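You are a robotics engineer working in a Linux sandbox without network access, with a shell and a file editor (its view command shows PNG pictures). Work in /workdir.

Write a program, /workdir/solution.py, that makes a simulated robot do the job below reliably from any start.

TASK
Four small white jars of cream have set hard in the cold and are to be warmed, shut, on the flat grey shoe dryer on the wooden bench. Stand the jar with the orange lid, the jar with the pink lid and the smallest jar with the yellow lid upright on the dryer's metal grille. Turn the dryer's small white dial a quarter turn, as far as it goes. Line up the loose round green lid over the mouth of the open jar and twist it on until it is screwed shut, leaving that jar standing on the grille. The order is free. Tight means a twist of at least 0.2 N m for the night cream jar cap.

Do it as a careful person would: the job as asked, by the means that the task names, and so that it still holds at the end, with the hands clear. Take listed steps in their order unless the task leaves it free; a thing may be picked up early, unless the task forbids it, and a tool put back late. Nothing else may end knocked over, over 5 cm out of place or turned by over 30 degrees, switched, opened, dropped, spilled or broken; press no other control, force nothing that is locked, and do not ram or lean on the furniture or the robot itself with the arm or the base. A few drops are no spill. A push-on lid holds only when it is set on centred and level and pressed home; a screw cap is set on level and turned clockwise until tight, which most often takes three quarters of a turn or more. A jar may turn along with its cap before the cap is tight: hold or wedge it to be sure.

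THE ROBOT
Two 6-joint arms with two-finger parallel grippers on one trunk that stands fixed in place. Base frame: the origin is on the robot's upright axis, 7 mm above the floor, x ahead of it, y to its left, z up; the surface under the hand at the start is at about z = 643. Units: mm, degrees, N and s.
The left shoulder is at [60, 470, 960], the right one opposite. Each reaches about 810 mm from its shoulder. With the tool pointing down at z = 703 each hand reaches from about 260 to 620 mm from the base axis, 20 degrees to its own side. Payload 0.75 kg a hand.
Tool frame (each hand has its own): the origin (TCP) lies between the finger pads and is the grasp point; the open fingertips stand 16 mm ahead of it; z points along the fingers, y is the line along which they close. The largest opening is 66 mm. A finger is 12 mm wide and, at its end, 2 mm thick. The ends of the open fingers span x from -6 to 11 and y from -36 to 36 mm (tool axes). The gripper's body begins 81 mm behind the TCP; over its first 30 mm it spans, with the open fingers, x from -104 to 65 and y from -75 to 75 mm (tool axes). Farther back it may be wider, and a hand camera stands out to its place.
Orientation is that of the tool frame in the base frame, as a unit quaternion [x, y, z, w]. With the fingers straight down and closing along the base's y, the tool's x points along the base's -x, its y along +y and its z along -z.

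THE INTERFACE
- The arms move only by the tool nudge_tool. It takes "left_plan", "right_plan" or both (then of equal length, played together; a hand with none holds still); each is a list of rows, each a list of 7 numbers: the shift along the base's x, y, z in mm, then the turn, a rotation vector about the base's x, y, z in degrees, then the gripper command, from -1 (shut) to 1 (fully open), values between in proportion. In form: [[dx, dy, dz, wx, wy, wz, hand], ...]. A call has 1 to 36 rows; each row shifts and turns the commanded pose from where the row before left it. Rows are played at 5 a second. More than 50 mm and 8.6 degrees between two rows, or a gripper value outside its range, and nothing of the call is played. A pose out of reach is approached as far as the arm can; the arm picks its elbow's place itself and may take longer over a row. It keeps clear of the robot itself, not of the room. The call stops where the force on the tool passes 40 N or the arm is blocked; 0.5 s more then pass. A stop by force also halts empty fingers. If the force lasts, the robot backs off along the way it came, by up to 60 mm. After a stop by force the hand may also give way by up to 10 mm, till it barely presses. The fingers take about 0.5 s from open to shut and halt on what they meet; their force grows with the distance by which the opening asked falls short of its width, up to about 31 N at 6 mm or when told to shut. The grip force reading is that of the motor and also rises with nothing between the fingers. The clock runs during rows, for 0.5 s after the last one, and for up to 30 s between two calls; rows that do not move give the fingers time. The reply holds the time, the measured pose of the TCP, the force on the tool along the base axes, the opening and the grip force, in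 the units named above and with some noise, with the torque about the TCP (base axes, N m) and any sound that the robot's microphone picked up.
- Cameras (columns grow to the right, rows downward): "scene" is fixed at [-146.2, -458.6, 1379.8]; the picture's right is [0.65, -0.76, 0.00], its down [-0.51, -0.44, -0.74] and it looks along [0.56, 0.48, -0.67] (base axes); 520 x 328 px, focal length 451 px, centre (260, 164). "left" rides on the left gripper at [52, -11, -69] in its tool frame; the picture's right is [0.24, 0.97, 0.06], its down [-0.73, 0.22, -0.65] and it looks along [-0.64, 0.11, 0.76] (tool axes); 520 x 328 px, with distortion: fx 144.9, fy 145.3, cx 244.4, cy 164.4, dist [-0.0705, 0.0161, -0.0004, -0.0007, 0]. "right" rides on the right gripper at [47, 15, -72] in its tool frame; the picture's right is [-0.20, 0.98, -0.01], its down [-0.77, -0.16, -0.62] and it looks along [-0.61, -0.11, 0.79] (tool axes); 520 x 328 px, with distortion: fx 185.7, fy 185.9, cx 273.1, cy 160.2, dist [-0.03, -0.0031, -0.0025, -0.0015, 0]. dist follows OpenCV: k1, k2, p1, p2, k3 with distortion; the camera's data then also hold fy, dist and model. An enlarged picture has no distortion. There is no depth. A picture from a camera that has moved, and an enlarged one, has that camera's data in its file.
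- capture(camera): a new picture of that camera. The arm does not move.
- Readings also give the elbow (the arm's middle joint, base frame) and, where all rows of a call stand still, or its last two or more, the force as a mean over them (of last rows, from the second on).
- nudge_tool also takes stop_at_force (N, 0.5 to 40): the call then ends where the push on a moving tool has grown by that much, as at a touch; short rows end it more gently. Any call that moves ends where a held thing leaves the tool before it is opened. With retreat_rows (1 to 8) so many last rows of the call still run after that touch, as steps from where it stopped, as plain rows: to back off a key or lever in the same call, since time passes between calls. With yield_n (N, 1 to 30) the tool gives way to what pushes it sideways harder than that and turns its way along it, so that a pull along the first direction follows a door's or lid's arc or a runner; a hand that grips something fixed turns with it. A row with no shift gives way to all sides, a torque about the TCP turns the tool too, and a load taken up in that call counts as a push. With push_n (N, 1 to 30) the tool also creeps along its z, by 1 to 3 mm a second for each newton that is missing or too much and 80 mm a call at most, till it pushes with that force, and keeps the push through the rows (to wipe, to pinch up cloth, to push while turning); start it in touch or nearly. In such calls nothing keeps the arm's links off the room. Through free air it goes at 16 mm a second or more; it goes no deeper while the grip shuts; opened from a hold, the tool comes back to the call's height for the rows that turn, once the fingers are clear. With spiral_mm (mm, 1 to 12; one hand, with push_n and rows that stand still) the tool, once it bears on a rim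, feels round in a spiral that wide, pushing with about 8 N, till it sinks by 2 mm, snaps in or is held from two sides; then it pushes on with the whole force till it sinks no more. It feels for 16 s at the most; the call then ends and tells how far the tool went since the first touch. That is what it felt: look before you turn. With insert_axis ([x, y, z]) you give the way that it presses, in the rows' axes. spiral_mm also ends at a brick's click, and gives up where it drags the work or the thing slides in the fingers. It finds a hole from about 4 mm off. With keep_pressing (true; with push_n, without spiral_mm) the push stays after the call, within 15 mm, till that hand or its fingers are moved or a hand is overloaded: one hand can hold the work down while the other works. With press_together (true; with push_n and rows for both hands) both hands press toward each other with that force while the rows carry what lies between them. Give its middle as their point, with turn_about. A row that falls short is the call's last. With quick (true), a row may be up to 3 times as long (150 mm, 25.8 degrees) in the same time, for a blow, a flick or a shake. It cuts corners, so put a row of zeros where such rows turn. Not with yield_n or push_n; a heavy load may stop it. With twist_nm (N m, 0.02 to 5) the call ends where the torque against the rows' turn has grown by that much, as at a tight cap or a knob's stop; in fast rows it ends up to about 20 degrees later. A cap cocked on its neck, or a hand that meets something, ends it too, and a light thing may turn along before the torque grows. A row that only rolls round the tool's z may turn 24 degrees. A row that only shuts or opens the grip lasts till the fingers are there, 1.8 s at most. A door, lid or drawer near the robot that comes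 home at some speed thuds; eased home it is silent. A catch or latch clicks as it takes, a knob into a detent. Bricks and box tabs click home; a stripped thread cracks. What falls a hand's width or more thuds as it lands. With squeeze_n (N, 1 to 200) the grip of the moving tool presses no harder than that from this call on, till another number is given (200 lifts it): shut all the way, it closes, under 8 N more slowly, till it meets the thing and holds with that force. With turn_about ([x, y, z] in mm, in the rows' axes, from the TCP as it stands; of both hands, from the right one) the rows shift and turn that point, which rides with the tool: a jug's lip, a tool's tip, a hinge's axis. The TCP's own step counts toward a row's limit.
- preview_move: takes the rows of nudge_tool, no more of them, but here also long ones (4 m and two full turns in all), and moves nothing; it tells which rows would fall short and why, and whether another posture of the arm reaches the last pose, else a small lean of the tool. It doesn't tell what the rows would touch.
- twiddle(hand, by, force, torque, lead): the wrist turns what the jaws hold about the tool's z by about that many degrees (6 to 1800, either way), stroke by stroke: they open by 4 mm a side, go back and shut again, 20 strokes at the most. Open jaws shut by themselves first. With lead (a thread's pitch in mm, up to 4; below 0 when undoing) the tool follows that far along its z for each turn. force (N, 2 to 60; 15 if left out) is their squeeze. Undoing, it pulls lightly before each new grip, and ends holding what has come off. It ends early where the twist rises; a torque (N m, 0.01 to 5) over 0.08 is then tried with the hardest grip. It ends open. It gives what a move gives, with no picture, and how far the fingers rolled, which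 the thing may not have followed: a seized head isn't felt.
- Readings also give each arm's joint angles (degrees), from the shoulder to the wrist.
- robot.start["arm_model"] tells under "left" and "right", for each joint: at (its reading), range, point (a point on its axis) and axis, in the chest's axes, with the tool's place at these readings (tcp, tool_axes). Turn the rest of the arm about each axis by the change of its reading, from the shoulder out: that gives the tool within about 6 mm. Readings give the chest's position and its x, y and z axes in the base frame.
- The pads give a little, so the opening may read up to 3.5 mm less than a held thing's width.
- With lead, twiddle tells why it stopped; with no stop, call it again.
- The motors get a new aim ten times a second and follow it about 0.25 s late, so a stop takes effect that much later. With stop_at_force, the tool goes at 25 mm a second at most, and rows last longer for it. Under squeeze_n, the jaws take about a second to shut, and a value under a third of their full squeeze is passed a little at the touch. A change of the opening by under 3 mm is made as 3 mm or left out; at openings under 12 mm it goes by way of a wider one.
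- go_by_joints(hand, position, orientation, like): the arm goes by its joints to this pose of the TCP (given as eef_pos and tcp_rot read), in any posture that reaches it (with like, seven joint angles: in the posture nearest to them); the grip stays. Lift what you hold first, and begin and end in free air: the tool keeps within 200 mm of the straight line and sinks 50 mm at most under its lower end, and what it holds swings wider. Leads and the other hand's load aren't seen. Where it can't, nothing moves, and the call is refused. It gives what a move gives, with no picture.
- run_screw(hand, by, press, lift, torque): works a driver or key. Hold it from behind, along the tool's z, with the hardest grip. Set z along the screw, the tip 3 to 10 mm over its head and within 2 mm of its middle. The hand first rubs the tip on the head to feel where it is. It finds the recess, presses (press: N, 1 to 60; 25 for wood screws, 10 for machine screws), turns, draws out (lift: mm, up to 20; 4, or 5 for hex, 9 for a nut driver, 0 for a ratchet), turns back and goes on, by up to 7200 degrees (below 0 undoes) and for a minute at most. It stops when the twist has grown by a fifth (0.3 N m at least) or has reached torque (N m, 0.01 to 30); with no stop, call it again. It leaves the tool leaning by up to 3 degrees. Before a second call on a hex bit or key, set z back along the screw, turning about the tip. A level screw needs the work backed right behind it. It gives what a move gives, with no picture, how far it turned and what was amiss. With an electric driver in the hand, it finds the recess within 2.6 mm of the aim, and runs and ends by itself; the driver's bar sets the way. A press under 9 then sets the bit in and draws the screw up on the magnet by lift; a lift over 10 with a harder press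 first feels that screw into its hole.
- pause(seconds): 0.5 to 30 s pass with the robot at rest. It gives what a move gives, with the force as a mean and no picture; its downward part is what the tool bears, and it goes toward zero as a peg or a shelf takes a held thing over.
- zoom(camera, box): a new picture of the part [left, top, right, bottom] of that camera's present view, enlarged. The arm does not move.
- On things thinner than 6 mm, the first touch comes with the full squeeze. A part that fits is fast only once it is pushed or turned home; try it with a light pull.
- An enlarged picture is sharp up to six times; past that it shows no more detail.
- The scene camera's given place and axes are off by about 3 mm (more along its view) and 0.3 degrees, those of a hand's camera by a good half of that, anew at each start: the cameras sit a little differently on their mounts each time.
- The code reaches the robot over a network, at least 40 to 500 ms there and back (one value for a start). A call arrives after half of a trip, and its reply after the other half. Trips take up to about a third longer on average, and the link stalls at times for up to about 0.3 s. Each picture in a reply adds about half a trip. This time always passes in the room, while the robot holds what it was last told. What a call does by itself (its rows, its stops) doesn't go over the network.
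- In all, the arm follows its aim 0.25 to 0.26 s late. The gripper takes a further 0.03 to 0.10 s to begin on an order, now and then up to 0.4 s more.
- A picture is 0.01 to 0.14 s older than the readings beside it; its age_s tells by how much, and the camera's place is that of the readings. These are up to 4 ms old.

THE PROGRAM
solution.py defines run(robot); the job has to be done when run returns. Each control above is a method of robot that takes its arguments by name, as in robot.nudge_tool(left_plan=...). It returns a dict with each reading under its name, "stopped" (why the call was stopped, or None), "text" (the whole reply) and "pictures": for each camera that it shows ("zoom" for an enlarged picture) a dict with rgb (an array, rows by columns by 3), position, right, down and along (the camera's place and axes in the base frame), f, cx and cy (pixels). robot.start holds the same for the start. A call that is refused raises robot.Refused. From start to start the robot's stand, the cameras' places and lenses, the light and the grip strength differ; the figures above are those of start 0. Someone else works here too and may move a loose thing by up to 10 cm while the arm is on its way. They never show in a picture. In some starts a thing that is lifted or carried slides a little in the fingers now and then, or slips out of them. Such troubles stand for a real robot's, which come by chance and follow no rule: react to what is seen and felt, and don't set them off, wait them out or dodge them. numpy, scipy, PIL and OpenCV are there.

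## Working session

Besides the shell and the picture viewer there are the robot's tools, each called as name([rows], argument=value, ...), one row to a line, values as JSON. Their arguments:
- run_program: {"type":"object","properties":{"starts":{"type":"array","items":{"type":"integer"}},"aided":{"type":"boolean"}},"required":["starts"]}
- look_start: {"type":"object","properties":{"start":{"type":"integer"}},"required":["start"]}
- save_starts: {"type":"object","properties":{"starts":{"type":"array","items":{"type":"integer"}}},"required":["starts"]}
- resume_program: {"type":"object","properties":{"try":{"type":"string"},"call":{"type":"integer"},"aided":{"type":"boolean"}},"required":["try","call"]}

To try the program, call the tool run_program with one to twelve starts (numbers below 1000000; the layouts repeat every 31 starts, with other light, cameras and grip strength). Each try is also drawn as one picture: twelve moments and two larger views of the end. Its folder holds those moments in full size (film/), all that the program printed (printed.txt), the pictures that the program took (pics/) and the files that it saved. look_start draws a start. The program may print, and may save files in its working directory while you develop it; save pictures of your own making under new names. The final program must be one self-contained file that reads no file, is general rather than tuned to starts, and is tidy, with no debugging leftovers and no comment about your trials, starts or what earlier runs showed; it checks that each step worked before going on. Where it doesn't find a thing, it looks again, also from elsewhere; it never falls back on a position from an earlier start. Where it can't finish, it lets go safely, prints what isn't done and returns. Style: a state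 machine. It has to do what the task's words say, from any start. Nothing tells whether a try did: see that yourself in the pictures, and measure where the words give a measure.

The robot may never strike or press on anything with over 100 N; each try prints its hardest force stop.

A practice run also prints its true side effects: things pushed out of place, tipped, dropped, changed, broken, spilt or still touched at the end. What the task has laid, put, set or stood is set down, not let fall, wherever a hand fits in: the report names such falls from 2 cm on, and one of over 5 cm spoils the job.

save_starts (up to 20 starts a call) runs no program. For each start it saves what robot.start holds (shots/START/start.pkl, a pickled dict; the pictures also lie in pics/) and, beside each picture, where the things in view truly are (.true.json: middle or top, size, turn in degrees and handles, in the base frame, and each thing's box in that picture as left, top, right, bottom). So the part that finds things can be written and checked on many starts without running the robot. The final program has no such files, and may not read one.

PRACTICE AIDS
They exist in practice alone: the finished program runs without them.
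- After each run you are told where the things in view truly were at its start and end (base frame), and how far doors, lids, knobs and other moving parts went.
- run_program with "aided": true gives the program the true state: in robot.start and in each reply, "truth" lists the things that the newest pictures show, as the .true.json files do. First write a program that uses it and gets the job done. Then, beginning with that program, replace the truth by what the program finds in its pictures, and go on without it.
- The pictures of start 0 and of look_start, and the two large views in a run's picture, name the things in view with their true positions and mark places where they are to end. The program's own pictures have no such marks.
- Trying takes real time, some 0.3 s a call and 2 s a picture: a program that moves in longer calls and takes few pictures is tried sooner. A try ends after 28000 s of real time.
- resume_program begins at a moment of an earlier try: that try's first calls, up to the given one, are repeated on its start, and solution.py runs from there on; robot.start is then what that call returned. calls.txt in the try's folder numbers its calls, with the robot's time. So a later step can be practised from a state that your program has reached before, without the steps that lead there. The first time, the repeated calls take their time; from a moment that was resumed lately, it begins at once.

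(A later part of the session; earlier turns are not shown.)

```bash
cd /workdir; wc -l src/*.py; cat tmp/mk.sh; cat src/c_job.py
```

```text
  616 src/a_vision.py
  335 src/b_arm.py
  844 src/c_job.py
  102 src/x_dev.py
 1897 total
#!/bin/bash
cd /workdir; cat src/a_vision.py src/b_arm.py src/c_job.py > solution.py
[ "$1" != final ] && cat src/x_dev.py $1 >> solution.py
python3 -m py_compile solution.py


# --------------------------------------------------------------------------- whereabouts

Sighting = namedtuple("Sighting", "thing top score")
LEAST_SCORE = 0.25
MEASURED = 10.0


def apart(a, b):
    return np.linalg.norm((a - b)[..., :2], axis=-1)


def overlap(a, b):
    """Whether two things are the same, or one is a part of the other."""
    return any({a.name, b.name} <= {SHUT_JAR.name, part.name} for part in (LID, OPEN_JAR)) or a.name == b.name


def best_set(sightings):
    """The sightings that score most together, no two of them of one thing or at one place."""
    if not sightings:
        return []
    first, *rest = sightings
    others = [s for s in rest if not overlap(s.thing, first.thing) and apart(s.top, first.top) > 35.0]
    return max([first, *best_set(others)], best_set(rest), key=lambda chosen: sum(s.score - LEAST_SCORE for s in chosen))


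class Places(dict):
    """For each thing that stands about, where its top most likely is."""

    def __init__(self):
        super().__init__()
        self.sightings, self.mistakes = [], []

    def revise(self, outdated, new=()):
        self.sightings = [s for s in self.sightings if not outdated(s)] + list(new)
        self.clear()
        self.update({s.thing: s.top for s in best_set(self.sightings)})

    def accounts_for(self, thing):
        return any(overlap(thing, other) for other in self)

    def is_sure(self, thing):
        return any(overlap(thing, s.thing) and s.score == MEASURED for s in self.sightings)

    def sight(self, thing, tops, scores):
        """Take in a view's scores for the places of a thing, and keep its three best sightings."""
        for mistake in self.mistakes:
            scores = scores - 0.3 * (mistake.thing is thing) * (apart(tops, mistake.top) < 25.0)
        found = [Sighting(thing, tops[i], scores[i]) for i in np.flatnonzero(scores > LEAST_SCORE)]
        kept = []
        for s in sorted(found + [s for s in self.sightings if s.thing is thing], key=lambda s: -s.score):
            if len(kept) < 3 and all(apart(s.top, better.top) > 35.0 for better in kept):
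                kept.append(s)
        self.revise(lambda s: s.thing is thing, kept)

    def fix(self, thing, top):
        """Take in a place that was measured from close by."""
        self.revise(lambda s: overlap(s.thing, thing) or apart(s.top, top) <= 35.0, [Sighting(thing, top, MEASURED)])

    def take(self, thing):
        """Strike out the thing's place, and return it."""
        top = self[thing]
        self.revise(lambda s: s.thing is thing and apart(s.top, top) <= 35.0)
        return top

    def question(self, thing):
        """Let a measured place count as a faint sighting only."""
        self.revise(lambda s: s.thing is thing, [s._replace(score=2 * LEAST_SCORE) for s in self.sightings if s.thing is thing])

    def doubt(self, thing):
        """Strike out a place at which the thing was not found."""
        self.mistakes.append(Sighting(thing, self.take(thing), 0.0))


# ----------------------------------------------------------------------------------- job

Load = namedtuple("Load", "thing top axis origin")
Hold = namedtuple("Hold", "arm tilt anchor cost")
HAND = hand_points()
STRAIGHT = [(0, 0)]
LEANS = list(itertools.product((0, 8, 16, 20, 24, 28, 32, 36, 42, -10, -20, -30), (0, -10, 10, -20, 20)))
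SIDE_LEANS = [(45, 0), (55, 10), (36, 25), *((lean, 70 + abs(lean)) for lean in range(-30, 21, 10))]  # with their costs
MOST_TRIES = 6
SCREW_STRETCH = 555.0  # from the shoulder to the wrist
LID_INSIDE = 26.0
ON_THREAD = 61.2  # height of the green lid's top where its thread begins
TIGHT = 0.2
EDGE_MARGIN = 6.0
ROLL_TIP = FINGERTIP * UP  # between the fingertips, on the axis that the hand rolls round

SHUT_STEP = "screw the green lid on tight"
DIAL_STEP = "turn the dial as far as it goes"
JAR_STEPS = {f"stand {jar.name} on the grille": jar for jar in LYING}
STEPS = [SHUT_STEP, *JAR_STEPS, DIAL_STEP]


class State(Enum):
    SURVEY = auto()
    CHOOSE = auto()
    BRING_NEAR = auto()
    TAKE_LID = auto()
    SET_LID = auto()
    SCREW = auto()
    TIGHTEN = auto()
    LOOSEN = auto()
    TAKE_LID_OFF = auto()
    CHECK_JAR = auto()
    TAKE_JAR = auto()
    TAKE_LYING_JAR = auto()
    LAY_JAR = auto()
    STAND_JAR = auto()
    TURN_DIAL = auto()
    INSPECT = auto()
    RECOVER = auto()
    FINISH = auto()
    END = auto()


def stance(point, anchor, yaw, tilt=DOWN):
    """The pose of the hand that has its anchor (in the tool's frame) at the point."""
    R = rot([0, 0, yaw]) @ tilt
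    return Pose(point - R @ anchor, R)


def side_grasp(middle, axis, lean, way, bank=0.0):
    """The pose that grips the lid of a lying jar, the hand leaning toward the lid's face. Way is 1 or -1."""
    return stance(middle, FINGERTIP - 11.0 * UP, heading(axis), rot([bank, 0, 0]) @ rot([0, lean, 0]) @ DOWN * [way, way, 1])


def backed_off(pose, distance):
    return pose.moved(-distance * pose.R[:, 2])


def yaw_of(pose):
    return heading(pose.R[:, 1]) - 90.0


class Job:
    """The state machine. Each state is a method that returns the next state."""

    def __init__(self, robot):
        self.robot = robot
        readings = dict(robot.start)
        self.arms = [Arm(robot, name, readings) for name in ("left", "right")]
        self.scene_lens = View(readings["pictures"]["scene"])
        self.dryer = self.scene_error = self.scene_cast = None
        self.arm = None
        self.load = None
        self.places = Places()
        self.home = None
        self.twists = []
        self.step = None
        self.done, self.inspected, self.upset = set(), set(), set()
        self.tries = Counter()

    def run(self):
        state = State.SURVEY
        while state is not State.END:
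            try:
                state = getattr(self, state.name.lower())()
            except (Setback, ValueError, self.robot.Refused) as trouble:
                print(f"{state.name}: {trouble}")
                self.tries[state] += 1
                state = self.after_setback(state)

    def after_setback(self, state):
        if state is State.FINISH:
            return State.END
        if state is State.SURVEY or state in (State.RECOVER, State.LAY_JAR) and self.load is not None:
            return state if self.tries[state] < MOST_TRIES else State.FINISH
        return State.CHOOSE if state is State.RECOVER else State.RECOVER

    # ------------------------------------------------------------------------ planning

    def cans(self, skip=None):
        """The things that may stand about, as (top, radius)."""
        doubted = [(s.thing, s.top) for s in self.places.mistakes if not self.places.is_sure(s.thing)]
        things = [(DIAL, self.dryer.apply(DIAL_TOP)), *self.places.items(), *doubted]
        return [(top + UP * min(thing.radius, thing.length), max(thing.radius, thing.length))
                for thing, top in things if not (skip and thing.name == skip.name)]

    def shape(self):
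        """Points on the working hand and on what it holds."""
        if self.load is None:
            return HAND
        thing, top, axis, _ = self.load
        return np.vstack([HAND, can_points(top, axis, thing.radius, thing.height)])

    def best_option(self, options, skip=None, lead=45.0):
        """Of the options (cost, arm, poses), the arm and first pose of the best one that is clear of the room.

        Lead is the way over which each pose is approached.
        """
        least, best = math.inf, None
        for cost, arm, poses in sorted(((cost + max(map(arm.strain, poses)), arm, poses) for cost, arm, poses in options),
                                       key=lambda option: option[0]):
            if cost >= least:
                break
            ends = [backed_off(pose, way) for pose in poses for way in (0.0, lead)]
            gap = clearances(ends, HAND, self.dryer, self.cans(skip)).min()
            cost += np.interp(gap, [0.0, 7.0, 18.0], [90.0, 28.0, 0.0], left=math.inf)
            if cost < least:
                cost += max(arm.cramp(end) for end in ends)
            if cost < least:
                least, best = cost, (arm, poses[0])
        if best is None:
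            raise Setback("there is no clear way to bring a hand there")
        return best

    def plan(self, holds, spots, roll=0.0, **options):
        """The arm and pose that best bring a hold's anchor to a spot.

        Spots are (point, cost). Roll is the wanted yaw against the arm's heading.
        """
        return self.best_option([
            (hold.cost + cost + 0.05 * abs(turn - roll), hold.arm, [stance(spot, hold.anchor, hold.arm.azimuth(spot) + turn, hold.tilt)])
            for hold, (spot, cost), turn in itertools.product(holds, spots, np.arange(-150.0, 151.0, 10.0))], **options)

    def plan_over(self, arms, spots, anchors, leans=LEANS, goals=(), **options):
        """Like plan, for an empty hand that leans as little as lets it reach one of the goals afterwards.

        The earlier anchors are preferred.
        """
        holds = []
        for arm, (lean, bank), (rank, anchor) in itertools.product(arms, leans, enumerate(anchors)):
            tilt = rot([bank, 0, 0]) @ rot([0, -lean, 0]) @ DOWN
            cost = 0.5 * abs(lean) + 2.5 * abs(bank) + 4.0 * (arm is not self.arm) + 25.0 * rank
            onward = min((0.5 * cost + arm.strain(stance(goal + UP * 100.0, anchor, arm.azimuth(goal), tilt))
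                          for goal, cost in goals), default=0.0)
            holds.append(Hold(arm, tilt, anchor, cost + onward))
        return self.plan(holds, spots, **options)

    def free_spots(self, thing, near, pull):
        """Places on the grille with room for a thing; pull is the cost of each mm away from near."""
        cans = self.cans(thing)
        if self.home is not None and not overlap(thing, SHUT_JAR):
            cans.append((self.home, SHUT_JAR.radius))
        spots = self.dryer.apply(lattice(np.arange(-100.0, 101.0, 20.0), SLAT_V[1:-2] + 10.0, [0.0]))
        room = np.min([apart(spots, top) - radius for top, radius in cans], 0)
        return [(spot, pull * apart(spot, near) + 0.1 * max(apart(spot, self.dryer.p) - 70.0, 0.0) + 0.5 * max(70.0 - gap, 0.0))
                for spot, gap in zip(spots, room) if gap > 45.0]

    def final_spots(self, jar, origin):
        """Where a jar may end up: the one with the green lid belongs where it was found."""
        return self.free_spots(jar, self.home, 2.0) if jar is SHUT_JAR else self.free_spots(jar, origin, 0.05)

    def can_stand(self):
        """Whether the hand leans little enough when its load is upright."""
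        return self.load.axis[2] < -0.5

    def upright(self):
        """The hand's tilt at which its load is upright, and the load's foot in the tool's frame."""
        thing, top, axis, _ = self.load
        return rot(swing(DOWN @ axis, UP)) @ DOWN, top - axis * thing.height

    # -------------------------------------------------------------------------- moving

    def travel(self, goal):
        """Bring the working hand to a pose, over everything in its way but no higher than needed."""
        arm, start, shape = self.arm, self.arm.pose(), self.shape()
        ways = []
        for height in np.arange(min(start.p[2], goal.p[2]), 1050.0, 10.0):
            high = [pose.moved(UP * max(height - pose.p[2], 0.0)) for pose in (start, goal)]
            first, last = arm.chain.inverse(high[0], arm.joints()), arm.chain.posture(high[1])
            if first is not None and last is not None:
                ways.append((clearances(arm.arc(first, last)[1], shape, self.dryer, self.cans()).min(), high, last))
                if ways[-1][0] > 20.0:
                    break
        gap, high, last = max(ways, key=lambda way: way[0], default=(0.0, None, None))
        if gap < 5.0:
            raise Setback("there is no clear way across")
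        if high[0].p[2] > start.p[2]:
            arm.glide(high[0], step=15.0)
            arm.settle(high[0], 5.0)
        arm.sweep(last)
        arm.settle(high[1], 4.0)
        if high[1].p[2] > goal.p[2]:
            arm.glide(goal, step=15.0)
        arm.settle(goal, 2.0)

    def park(self, arm, nth=0):
        """Draw an arm back to where it hides least of the bench from the scene camera."""
        eye = self.scene_lens.pose.p
        sights = self.dryer.apply(lattice([-200, -100, 0, 100, 200, 300], [-120, 0, 100], [0])) - eye
        sights /= np.linalg.norm(sights, axis=1, keepdims=True)
        inward = -np.sign(arm.chain.shoulder[1])
        options = []
        for azimuth in inward * np.array([-25.0, 0.0, 30.0, 60.0, 90.0]):
            pose = stance(arm.chain.shoulder + rot([0, 0, azimuth]) @ [230.0, 0.0, 30.0], np.zeros(3), azimuth)
            joints = arm.chain.links(arm.chain.posture(pose))[0]
            corners = np.vstack([joints[[1, 2, 4]], pose.p]) - eye
            body = np.vstack([np.linspace(a, b, 8) for a, b in zip(corners, corners[1:])])
            misses = np.linalg.norm(np.cross(body[:, None], sights), axis=-1).min(0)
            if clearances([pose], HAND, self.dryer, [])[0] > 10.0:
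                options.append(((130.0 - misses).clip(0).sum() + abs(azimuth - arm.azimuth(arm.pose().p)), pose))
        if options:
            self.arm = arm
            self.travel(sorted(options, key=lambda option: option[0])[nth % len(options)][1])
        self.arm = None

    def use(self, arm):
        """Make this the working arm, with the other one out of its way."""
        if self.arm not in (None, arm):
            self.park(self.arm)
        self.arm = arm
        if arm.cast is None:
            self.calibrate()

    def grip(self, thing, arms, **options):
        """Close the fingers round the top of an upright thing."""
        self.close_on(thing, self.hover(thing, arms, (10.5,) if thing is LID else (19.0, 10.0), **options))

    def close_on(self, thing, grasp):
        self.arm.glide(grasp, step=6.0)
        self.arm.settle(grasp, 1.5, tries=3)
        if not -6.5 < self.arm.set_opening(0.0, squeeze_n=200) - 2 * thing.radius < 2.0:
            raise Setback(f"the fingers have not got {thing.name}")

    def lift(self, thing, axis=UP):
        """Take up the gripped thing as the load."""
        hand, top = self.arm.pose(), self.places.take(thing)
        self.load = Load(thing, hand.local(top) * [1, 0, 1], axis @ hand.R, top - axis * thing.height)
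        self.arm.glide(hand.moved(UP * 20.0), step=8.0)
        self.check_load()

    def stand(self, spots):
        """Set the load down, upright, on one of the spots, and see that it stands there."""
        arm, thing = self.arm, self.load.thing
        tilt, foot = self.upright()
        pose = self.plan([Hold(arm, tilt, foot, 0.0)], [(spot + UP * 10.0, cost) for spot, cost in spots], lead=25.0)[1]
< truncated lines 342-530 >
...{thing.name} has slipped out")
        if thing is OPEN_JAR or unit(arm.mount.p - top) @ axis < 0.2:
            return
        view = arm.zoom(hand.apply(cube(top, thing.radius + 10.0)))
        fit = view and fit_lid(view, arm.camera(), thing, hand.apply(top), hand.R @ axis, 9.0, 10.0)
        if fit:
            tilted = np.linalg.norm(swing(axis, fit[1] @ hand.R)) > 3.0
            self.load = Load(thing, hand.local(fit[0]), fit[1] @ hand.R if tilted else axis, origin)

    def on_grille(self, thing, margin=0.0):
        u, v, z = self.dryer.local(self.places[thing])
        return max(abs(u) - 140.0, abs(v) - 150.0) < -thing.radius - margin and abs(z - thing.height) < 6.0

    def in_place(self, jar):
        return jar in self.places and self.on_grille(jar) and (jar is not SHUT_JAR or apart(self.places[jar], self.home) < 32.0)

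    def lid_height(self):
        return self.dryer.local(self.places[SHUT_JAR])[2]

    # -------------------------------------------------------------------------- states

    def survey(self):
        """Find the dryer with the scene camera: roughly, and then exactly with the arms out of the way."""
        view = View(self.robot.capture(camera="scene")["pictures"]["scene"])
        self.dryer = spot_dryer(view) or Pose([600.0, 0.0, GRILLE_HEIGHT], rot([0, 0, -90.0]))
        for arm in self.arms:
            self.park(arm, self.tries[State.SURVEY])
        view, prior = self.scene_view(), np.array([30.0, 30.0, 30.0, 0.1, 0.1, 10.0])
        fit = search_grille(view, self.dryer.inv() @ view.pose, np.zeros(3), prior, 0.0, 90.0)
        if not fit:
            raise Setback("the dryer is not to be seen")
        camera = fit[0].moved([0.0, -SLAT_PITCH * miscount(view, fit[0]), 0.0])
        seen = view.pose @ camera.inv()
        self.dryer = Pose(seen.p, rot([0, 0, heading(seen.R[:, 0])]))
        self.scene_error, self.scene_cast = self.dryer @ camera @ view.pose.inv(), colour_cast(view, camera)
        self.read_scene()
        return State.CHOOSE

    def choose(self):
        open_steps = [step for step in STEPS if step not in self.done and self.tries[step] < MOST_TRIES
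                      and (SHUT_STEP in self.done or JAR_STEPS.get(step) is not SHUT_JAR)]
        if not open_steps:
            return State.FINISH if self.done <= self.inspected else State.INSPECT
        self.step = min(open_steps, key=lambda step: self.tries[step] // 2)
        self.tries[self.step] += 1
        return {SHUT_STEP: State.BRING_NEAR, DIAL_STEP: State.TURN_DIAL}.get(self.step, State.CHECK_JAR)

    def bring_near(self):
        """Move the open jar and its lid, if need be, to where one hand can stand upright over both."""
        self.search(LID)
        things = (SHUT_JAR,) if SHUT_JAR in self.places else (OPEN_JAR, LID)
        lid = self.find(things[-1])
        arm = min(self.arms, key=lambda arm: apart(arm.chain.shoulder, lid))
        self.use(arm)

        def too_far(point):
            return arm.stretch(stance(np.r_[point[:2], self.dryer.p[2] + 70.0], np.zeros(3), 0.0)) - SCREW_STRETCH

        for thing in things:
            top = self.find(thing)
            if too_far(top) > 0.0 or not self.on_grille(thing, EDGE_MARGIN):
                spots = [(spot, cost + 2.0 * max(too_far(spot) + 20.0, 0.0)) for spot, cost in self.free_spots(thing, top, 0.3)]
                self.grip(thing, self.arms, goals=spots)
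                self.lift(thing)
                self.stand(spots)
        self.use(arm)
        return State.TAKE_LID if LID in things else State.TIGHTEN

    def take_lid(self):
        self.grip(LID, [self.arm], leans=STRAIGHT)
        self.lift(LID)
        return State.SET_LID

    def set_lid(self):
        """Hook the slanted lid behind the jar's neck, which centres the jar in it, and level it."""
        arm, mouth = self.arm, self.find(OPEN_JAR)
        yaw = arm.azimuth(mouth) + 90.0

        def hooked(way, slant, out, up):
            tilt, foot = self.upright()
            side = way * rot([0, 0, yaw])[:, 1]
            level = stance(mouth, foot, yaw, tilt)
            return level.moved(out * side + up * UP, slant * np.cross(UP, side), mouth + LID_INSIDE * side)

        def lookout(way):
            R = hooked(way, 10.0, 0.0, 0.0).R
            return Pose(mouth - R @ [22.0, -way * 66.0, 85.0], R)

        way = min((1.0, -1.0), key=lambda way: sum(arm.cramp(pose) + arm.strain(pose) - way
                                                   for pose in (lookout(way), hooked(way, 22.0, 8.0, 0.0))))
        self.travel(lookout(way))
        self.register()
        if not self.measure(OPEN_JAR, 30.0):
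            raise Setback("the open jar is not where it was")
        mouth = self.places[OPEN_JAR]
        self.check_load()
        arm.glide(hooked(way, 22.0, 8.0, 18.0))
        arm.settle(hooked(way, 22.0, 8.0, 6.0), 1.5)
        self.register()
        arm.settle(hooked(way, 22.0, 8.0, -6.0), 1.2)
        for waypoint in ((22.0, -5.0, -6.5), (15.0, -6.0, -7.0), (8.0, -7.0, -7.5), (3.0, -7.0, -8.0), (0.0, -6.0, -8.0)):
            arm.glide(hooked(way, *waypoint), step=2.0, turn_step=2.0)
            if arm.read("force")[2] > 13.0:
                break
        for force in (6.0, 10.0):
            arm.bear(force)
        self.register()
        self.check_load()
        if self.dryer.local(arm.pose().apply(self.load.top))[2] < ON_THREAD + 2.3:
            return State.SCREW
        self.tries[State.SET_LID] += 1
        if self.tries[State.SET_LID] % 4 == 3:
            raise Setback("the lid does not go over the neck")
        return State.SET_LID

    def turn_lid(self, turn):
        """Roll the gripped lid clockwise, bearing on it lightly so that the jar stays."""
        arm, start = self.arm, self.arm.pose()
        for _ in range(8):
            arm.bear(12.0 if start.p[2] - arm.pose().p[2] < 6.0 else 6.0, turn / 8)
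        arm.bear(0.0)

    def screw(self):
        self.places.fix(SHUT_JAR, self.arm.pose().apply(self.load.top))
        self.load, self.twists = None, []
        self.turn_lid(240.0)
        self.let_go()
        return State.TIGHTEN

    def stroke(self, pose, turn):
        """Hold the jar down with the fingertips on its lid, and turn them step by step. Returns the twists."""
        arm, twists, force = self.arm, [], 28.0 if len(self.twists) < 20 else 32.0
        arm.set_opening(45.0)
        try:
            arm.glide(pose, step=3.0)
            arm.bear(10.0)
            posture, start, at_rest = arm.joints(), arm.pose(), []
            for share in (0.65, 0.9, 0.95):
                arm.bear(share * force, hold=posture)
                at_rest.append(arm.twist())
            while len(twists) < 6 and apart(arm.pose().p, start.p) < 7.0:
                arm.bear(force, turn, posture)
                twists.append(arm.twist() - np.mean(at_rest[1:]))
            for force in (0.0, -5.0):
                arm.bear(force)
        except Setback as trouble:
            print(f"a stroke ends early: {trouble}")
        arm.settle(pose.moved(UP * 14.0), 4.0)
        self.let_go(20.0)
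        return twists

    def tighten(self):
        """Twist the lid, a stroke at a time, until it takes enough to drag the held-down jar round."""
        pose = self.hover(SHUT_JAR, self.arms, tip=ROLL_TIP, leans=STRAIGHT, roll=40.0)
        if self.lid_height() > ON_THREAD + 2.5:
            return State.TAKE_LID_OFF
        if len(self.twists) >= 10 and np.mean(self.twists[-8:]) >= TIGHT + 0.02:
            if self.lid_height() > SHUT_JAR.height + 2.2:
                return State.LOOSEN
            print(f"the lid takes a twist of {np.mean(self.twists[-8:]):.2f} N m")
            self.done.add(self.step)
            return State.CHOOSE
        if not self.on_grille(SHUT_JAR, EDGE_MARGIN):
            raise Setback("the jar has wandered to the grille's edge")
        self.tries[State.TIGHTEN] += 1
        if self.tries[State.TIGHTEN] % 10 == 9:
            raise Setback("the lid is not surely tight")
        self.twists += self.stroke(pose, 12.0)[1:]
        return State.TIGHTEN

    def loosen(self):
        """Undo a lid that has bound before it was down, so that it can find its thread."""
        for _ in range(3):
            self.stroke(self.hover(SHUT_JAR, self.arms, tip=ROLL_TIP, leans=STRAIGHT, roll=-40.0), -12.0)
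        self.twists = []
        return State.TIGHTEN

    def take_lid_off(self):
        """Take a lid that lies askew on the jar off again."""
        self.places.fix(LID, self.places[SHUT_JAR])
        self.grip(LID, [self.arm], leans=STRAIGHT, roll=-120.0)
        top = self.places[LID]
        self.turn_lid(-210.0)
        self.lift(LID)
        self.places.fix(OPEN_JAR, np.r_[top[:2], self.dryer.p[2] + OPEN_JAR.height])
        self.stand(self.free_spots(LID, top, 0.1))
        raise Setback("the lid lay askew on the jar")

    def check_jar(self):
        """See whether the jar lies on its side, or is in its place already."""
        jar = JAR_STEPS[self.step]
        self.search(jar)
        if LYING[jar] in self.places:
            return State.TAKE_LYING_JAR
        if self.in_place(jar) and not self.places.is_sure(jar):
            self.hover(jar, self.arms)
        if not self.in_place(jar):
            return State.TAKE_JAR
        self.done.add(self.step)
        return State.CHOOSE

    def take_jar(self):
        jar = JAR_STEPS[self.step]
        self.grip(jar, self.arms, goals=self.final_spots(jar, self.find(jar)))
        self.lift(jar)
        return State.STAND_JAR

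    def take_lying_jar(self):
        """Take a jar on its side by its lid: aslant, so that it can be stood up, or else from above."""
        jar = JAR_STEPS[self.step]
        thing, planned = LYING[jar], None
        arm, grasp = self.plan_over(self.arms, [(self.places[thing], 0.0)], [(0.0, 0.0, 50.0)], skip=thing)
        for _ in range(5):
            self.use(arm)
            self.travel(backed_off(grasp, 55.0))
            self.register()
            middle, axis = self.measure_lying(thing)
            if planned and apart(middle, planned[0]) < 8.0 and axis @ planned[1] > 0.97:
                break
            planned = middle, axis
            arm, grasp = self.best_option([
                (cost + abs(bank), arm, [side_grasp(middle, axis, lean, way, bank)])
                for arm, (lean, cost), way, bank in itertools.product(self.arms, SIDE_LEANS, (1, -1), range(-30, 31, 10))], thing)
        else:
            raise Setback(f"{jar.name} does not lie still")
        grasp = grasp.moved(middle - planned[0], swing(planned[1], axis), planned[0])
        arm.settle(backed_off(grasp, 25.0))
        self.close_on(jar, grasp)
        self.places.fix(jar, middle + axis * LID.height / 2)
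        self.lift(jar, axis)
        return State.STAND_JAR if self.can_stand() else State.LAY_JAR

    def lay_jar(self):
        """Lay the held jar on the grille, turned so that it can be taken aslant."""
        arm, (jar, top, axis, _) = self.arm, self.load
        tilt, centre, options = rot(swing(DOWN @ axis, DOWN @ axis * [1, 1, 0])) @ DOWN, top - axis * jar.height / 2, []
        for (spot, cost), yaw, way in itertools.product(self.free_spots(jar, self.dryer.p, 0.2), range(0, 360, 15), (1, -1)):
            pose = stance(spot + UP * jar.radius, centre, yaw, tilt)
            options.append((cost, arm, [pose, side_grasp(pose.apply(top), pose.R @ axis, 50.0, way)]))
        pose = self.best_option(options)[1]
        self.travel(pose.moved(UP * 25.0))
        self.register()
        arm.settle(pose.moved(UP * 8.0), 1.5)
        arm.lower(10.0, 30.0)
        self.places.fix(LYING[jar], pose.apply(top))
        self.let_go()
        return State.CHOOSE

    def stand_jar(self):
        jar = self.load.thing
        self.stand(self.final_spots(jar, self.load.origin))
        if not self.in_place(jar):
            raise Setback(f"{jar.name} does not stand in its place on the grille")
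        self.done.add(self.step)
        return State.CHOOSE

    def turn_dial(self):
        top = self.dryer.apply(DIAL_TOP)
        anchor = FINGERTIP - 11.0 * UP
        arm, pose = self.plan_over(self.arms, [(top, 0.0)], [anchor], leans=STRAIGHT, skip=DIAL, roll=60.0)
        self.use(arm)
        self.travel(backed_off(pose, 45.0))
        self.register()
        top, angle = self.read_dial(top)
        pose = stance(top, anchor, yaw_of(pose))
        arm.settle(backed_off(pose, 18.0))
        arm.settle(pose, 1.2, tries=4)
        width = arm.set_opening(0.0, squeeze_n=14)
        if abs(width - 2 * DIAL.radius) > 6.0:
            raise Setback("the fingers have not got the dial")
        top = arm.pose().apply(anchor)
        turns = np.arange(3.0, 90.0 - angle + 19.0, 3.0)
        arm.follow(arm.line([stance(top, anchor, yaw_of(pose) - turn) for turn in turns]), twist_nm=0.35)
        self.let_go()
        self.travel(backed_off(pose, 45.0))
        angle = self.read_dial(top)[1]
        print(f"the dial stands at {angle:.0f} degrees")
        if not 89.0 - self.tries[DIAL_STEP] < angle < 100.0:
            raise Setback("the dial has not gone all the way")
        self.done.add(self.step)
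        return State.CHOOSE

    def inspect(self):
        """With the hands clear, take up again each jar that the scene camera doesn't show where it was put."""
        steps = self.done - self.inspected
        self.inspected |= steps
        if self.arm is not None:
            self.park(self.arm)
        scene = self.read_scene()
        for step in steps & JAR_STEPS.keys():
            jar = JAR_STEPS[step]
            if jar not in self.places or spot(*scene, jar, cube(self.places[jar], 4.0)).max() < 0.4:
                self.places.question(jar)
                self.done.remove(step)
                self.tries[step] = 0
        return State.CHOOSE

    def recover(self):
        """Empty the hand: what it holds goes back to where it was taken from, or onto the grille."""
        if self.load is not None:
            self.check_load()
            if not self.can_stand():
                return State.LAY_JAR
            thing, origin = self.load.thing, self.load.origin
            back = [] if thing in self.upset else [(origin, 20.0 * self.tries[State.RECOVER] - 30.0)]
            self.stand(back + self.free_spots(thing, origin, 0.05))
        elif self.arm is not None:
            gap = clearances([self.arm.pose()], HAND, self.dryer, self.cans())[0]
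            self.let_go(45.0 if gap < 15.0 else 0.0)
        return State.CHOOSE

    def finish(self):
        for step in STEPS:
            if step not in self.done:
                print(f"Not done: {step}")
        if self.load is not None:
            self.arm.lower(8.0, 200.0)
            self.let_go()
        if self.arm is not None:
            self.park(self.arm)
        return State.END


def run(robot):
    Job(robot).run()
```

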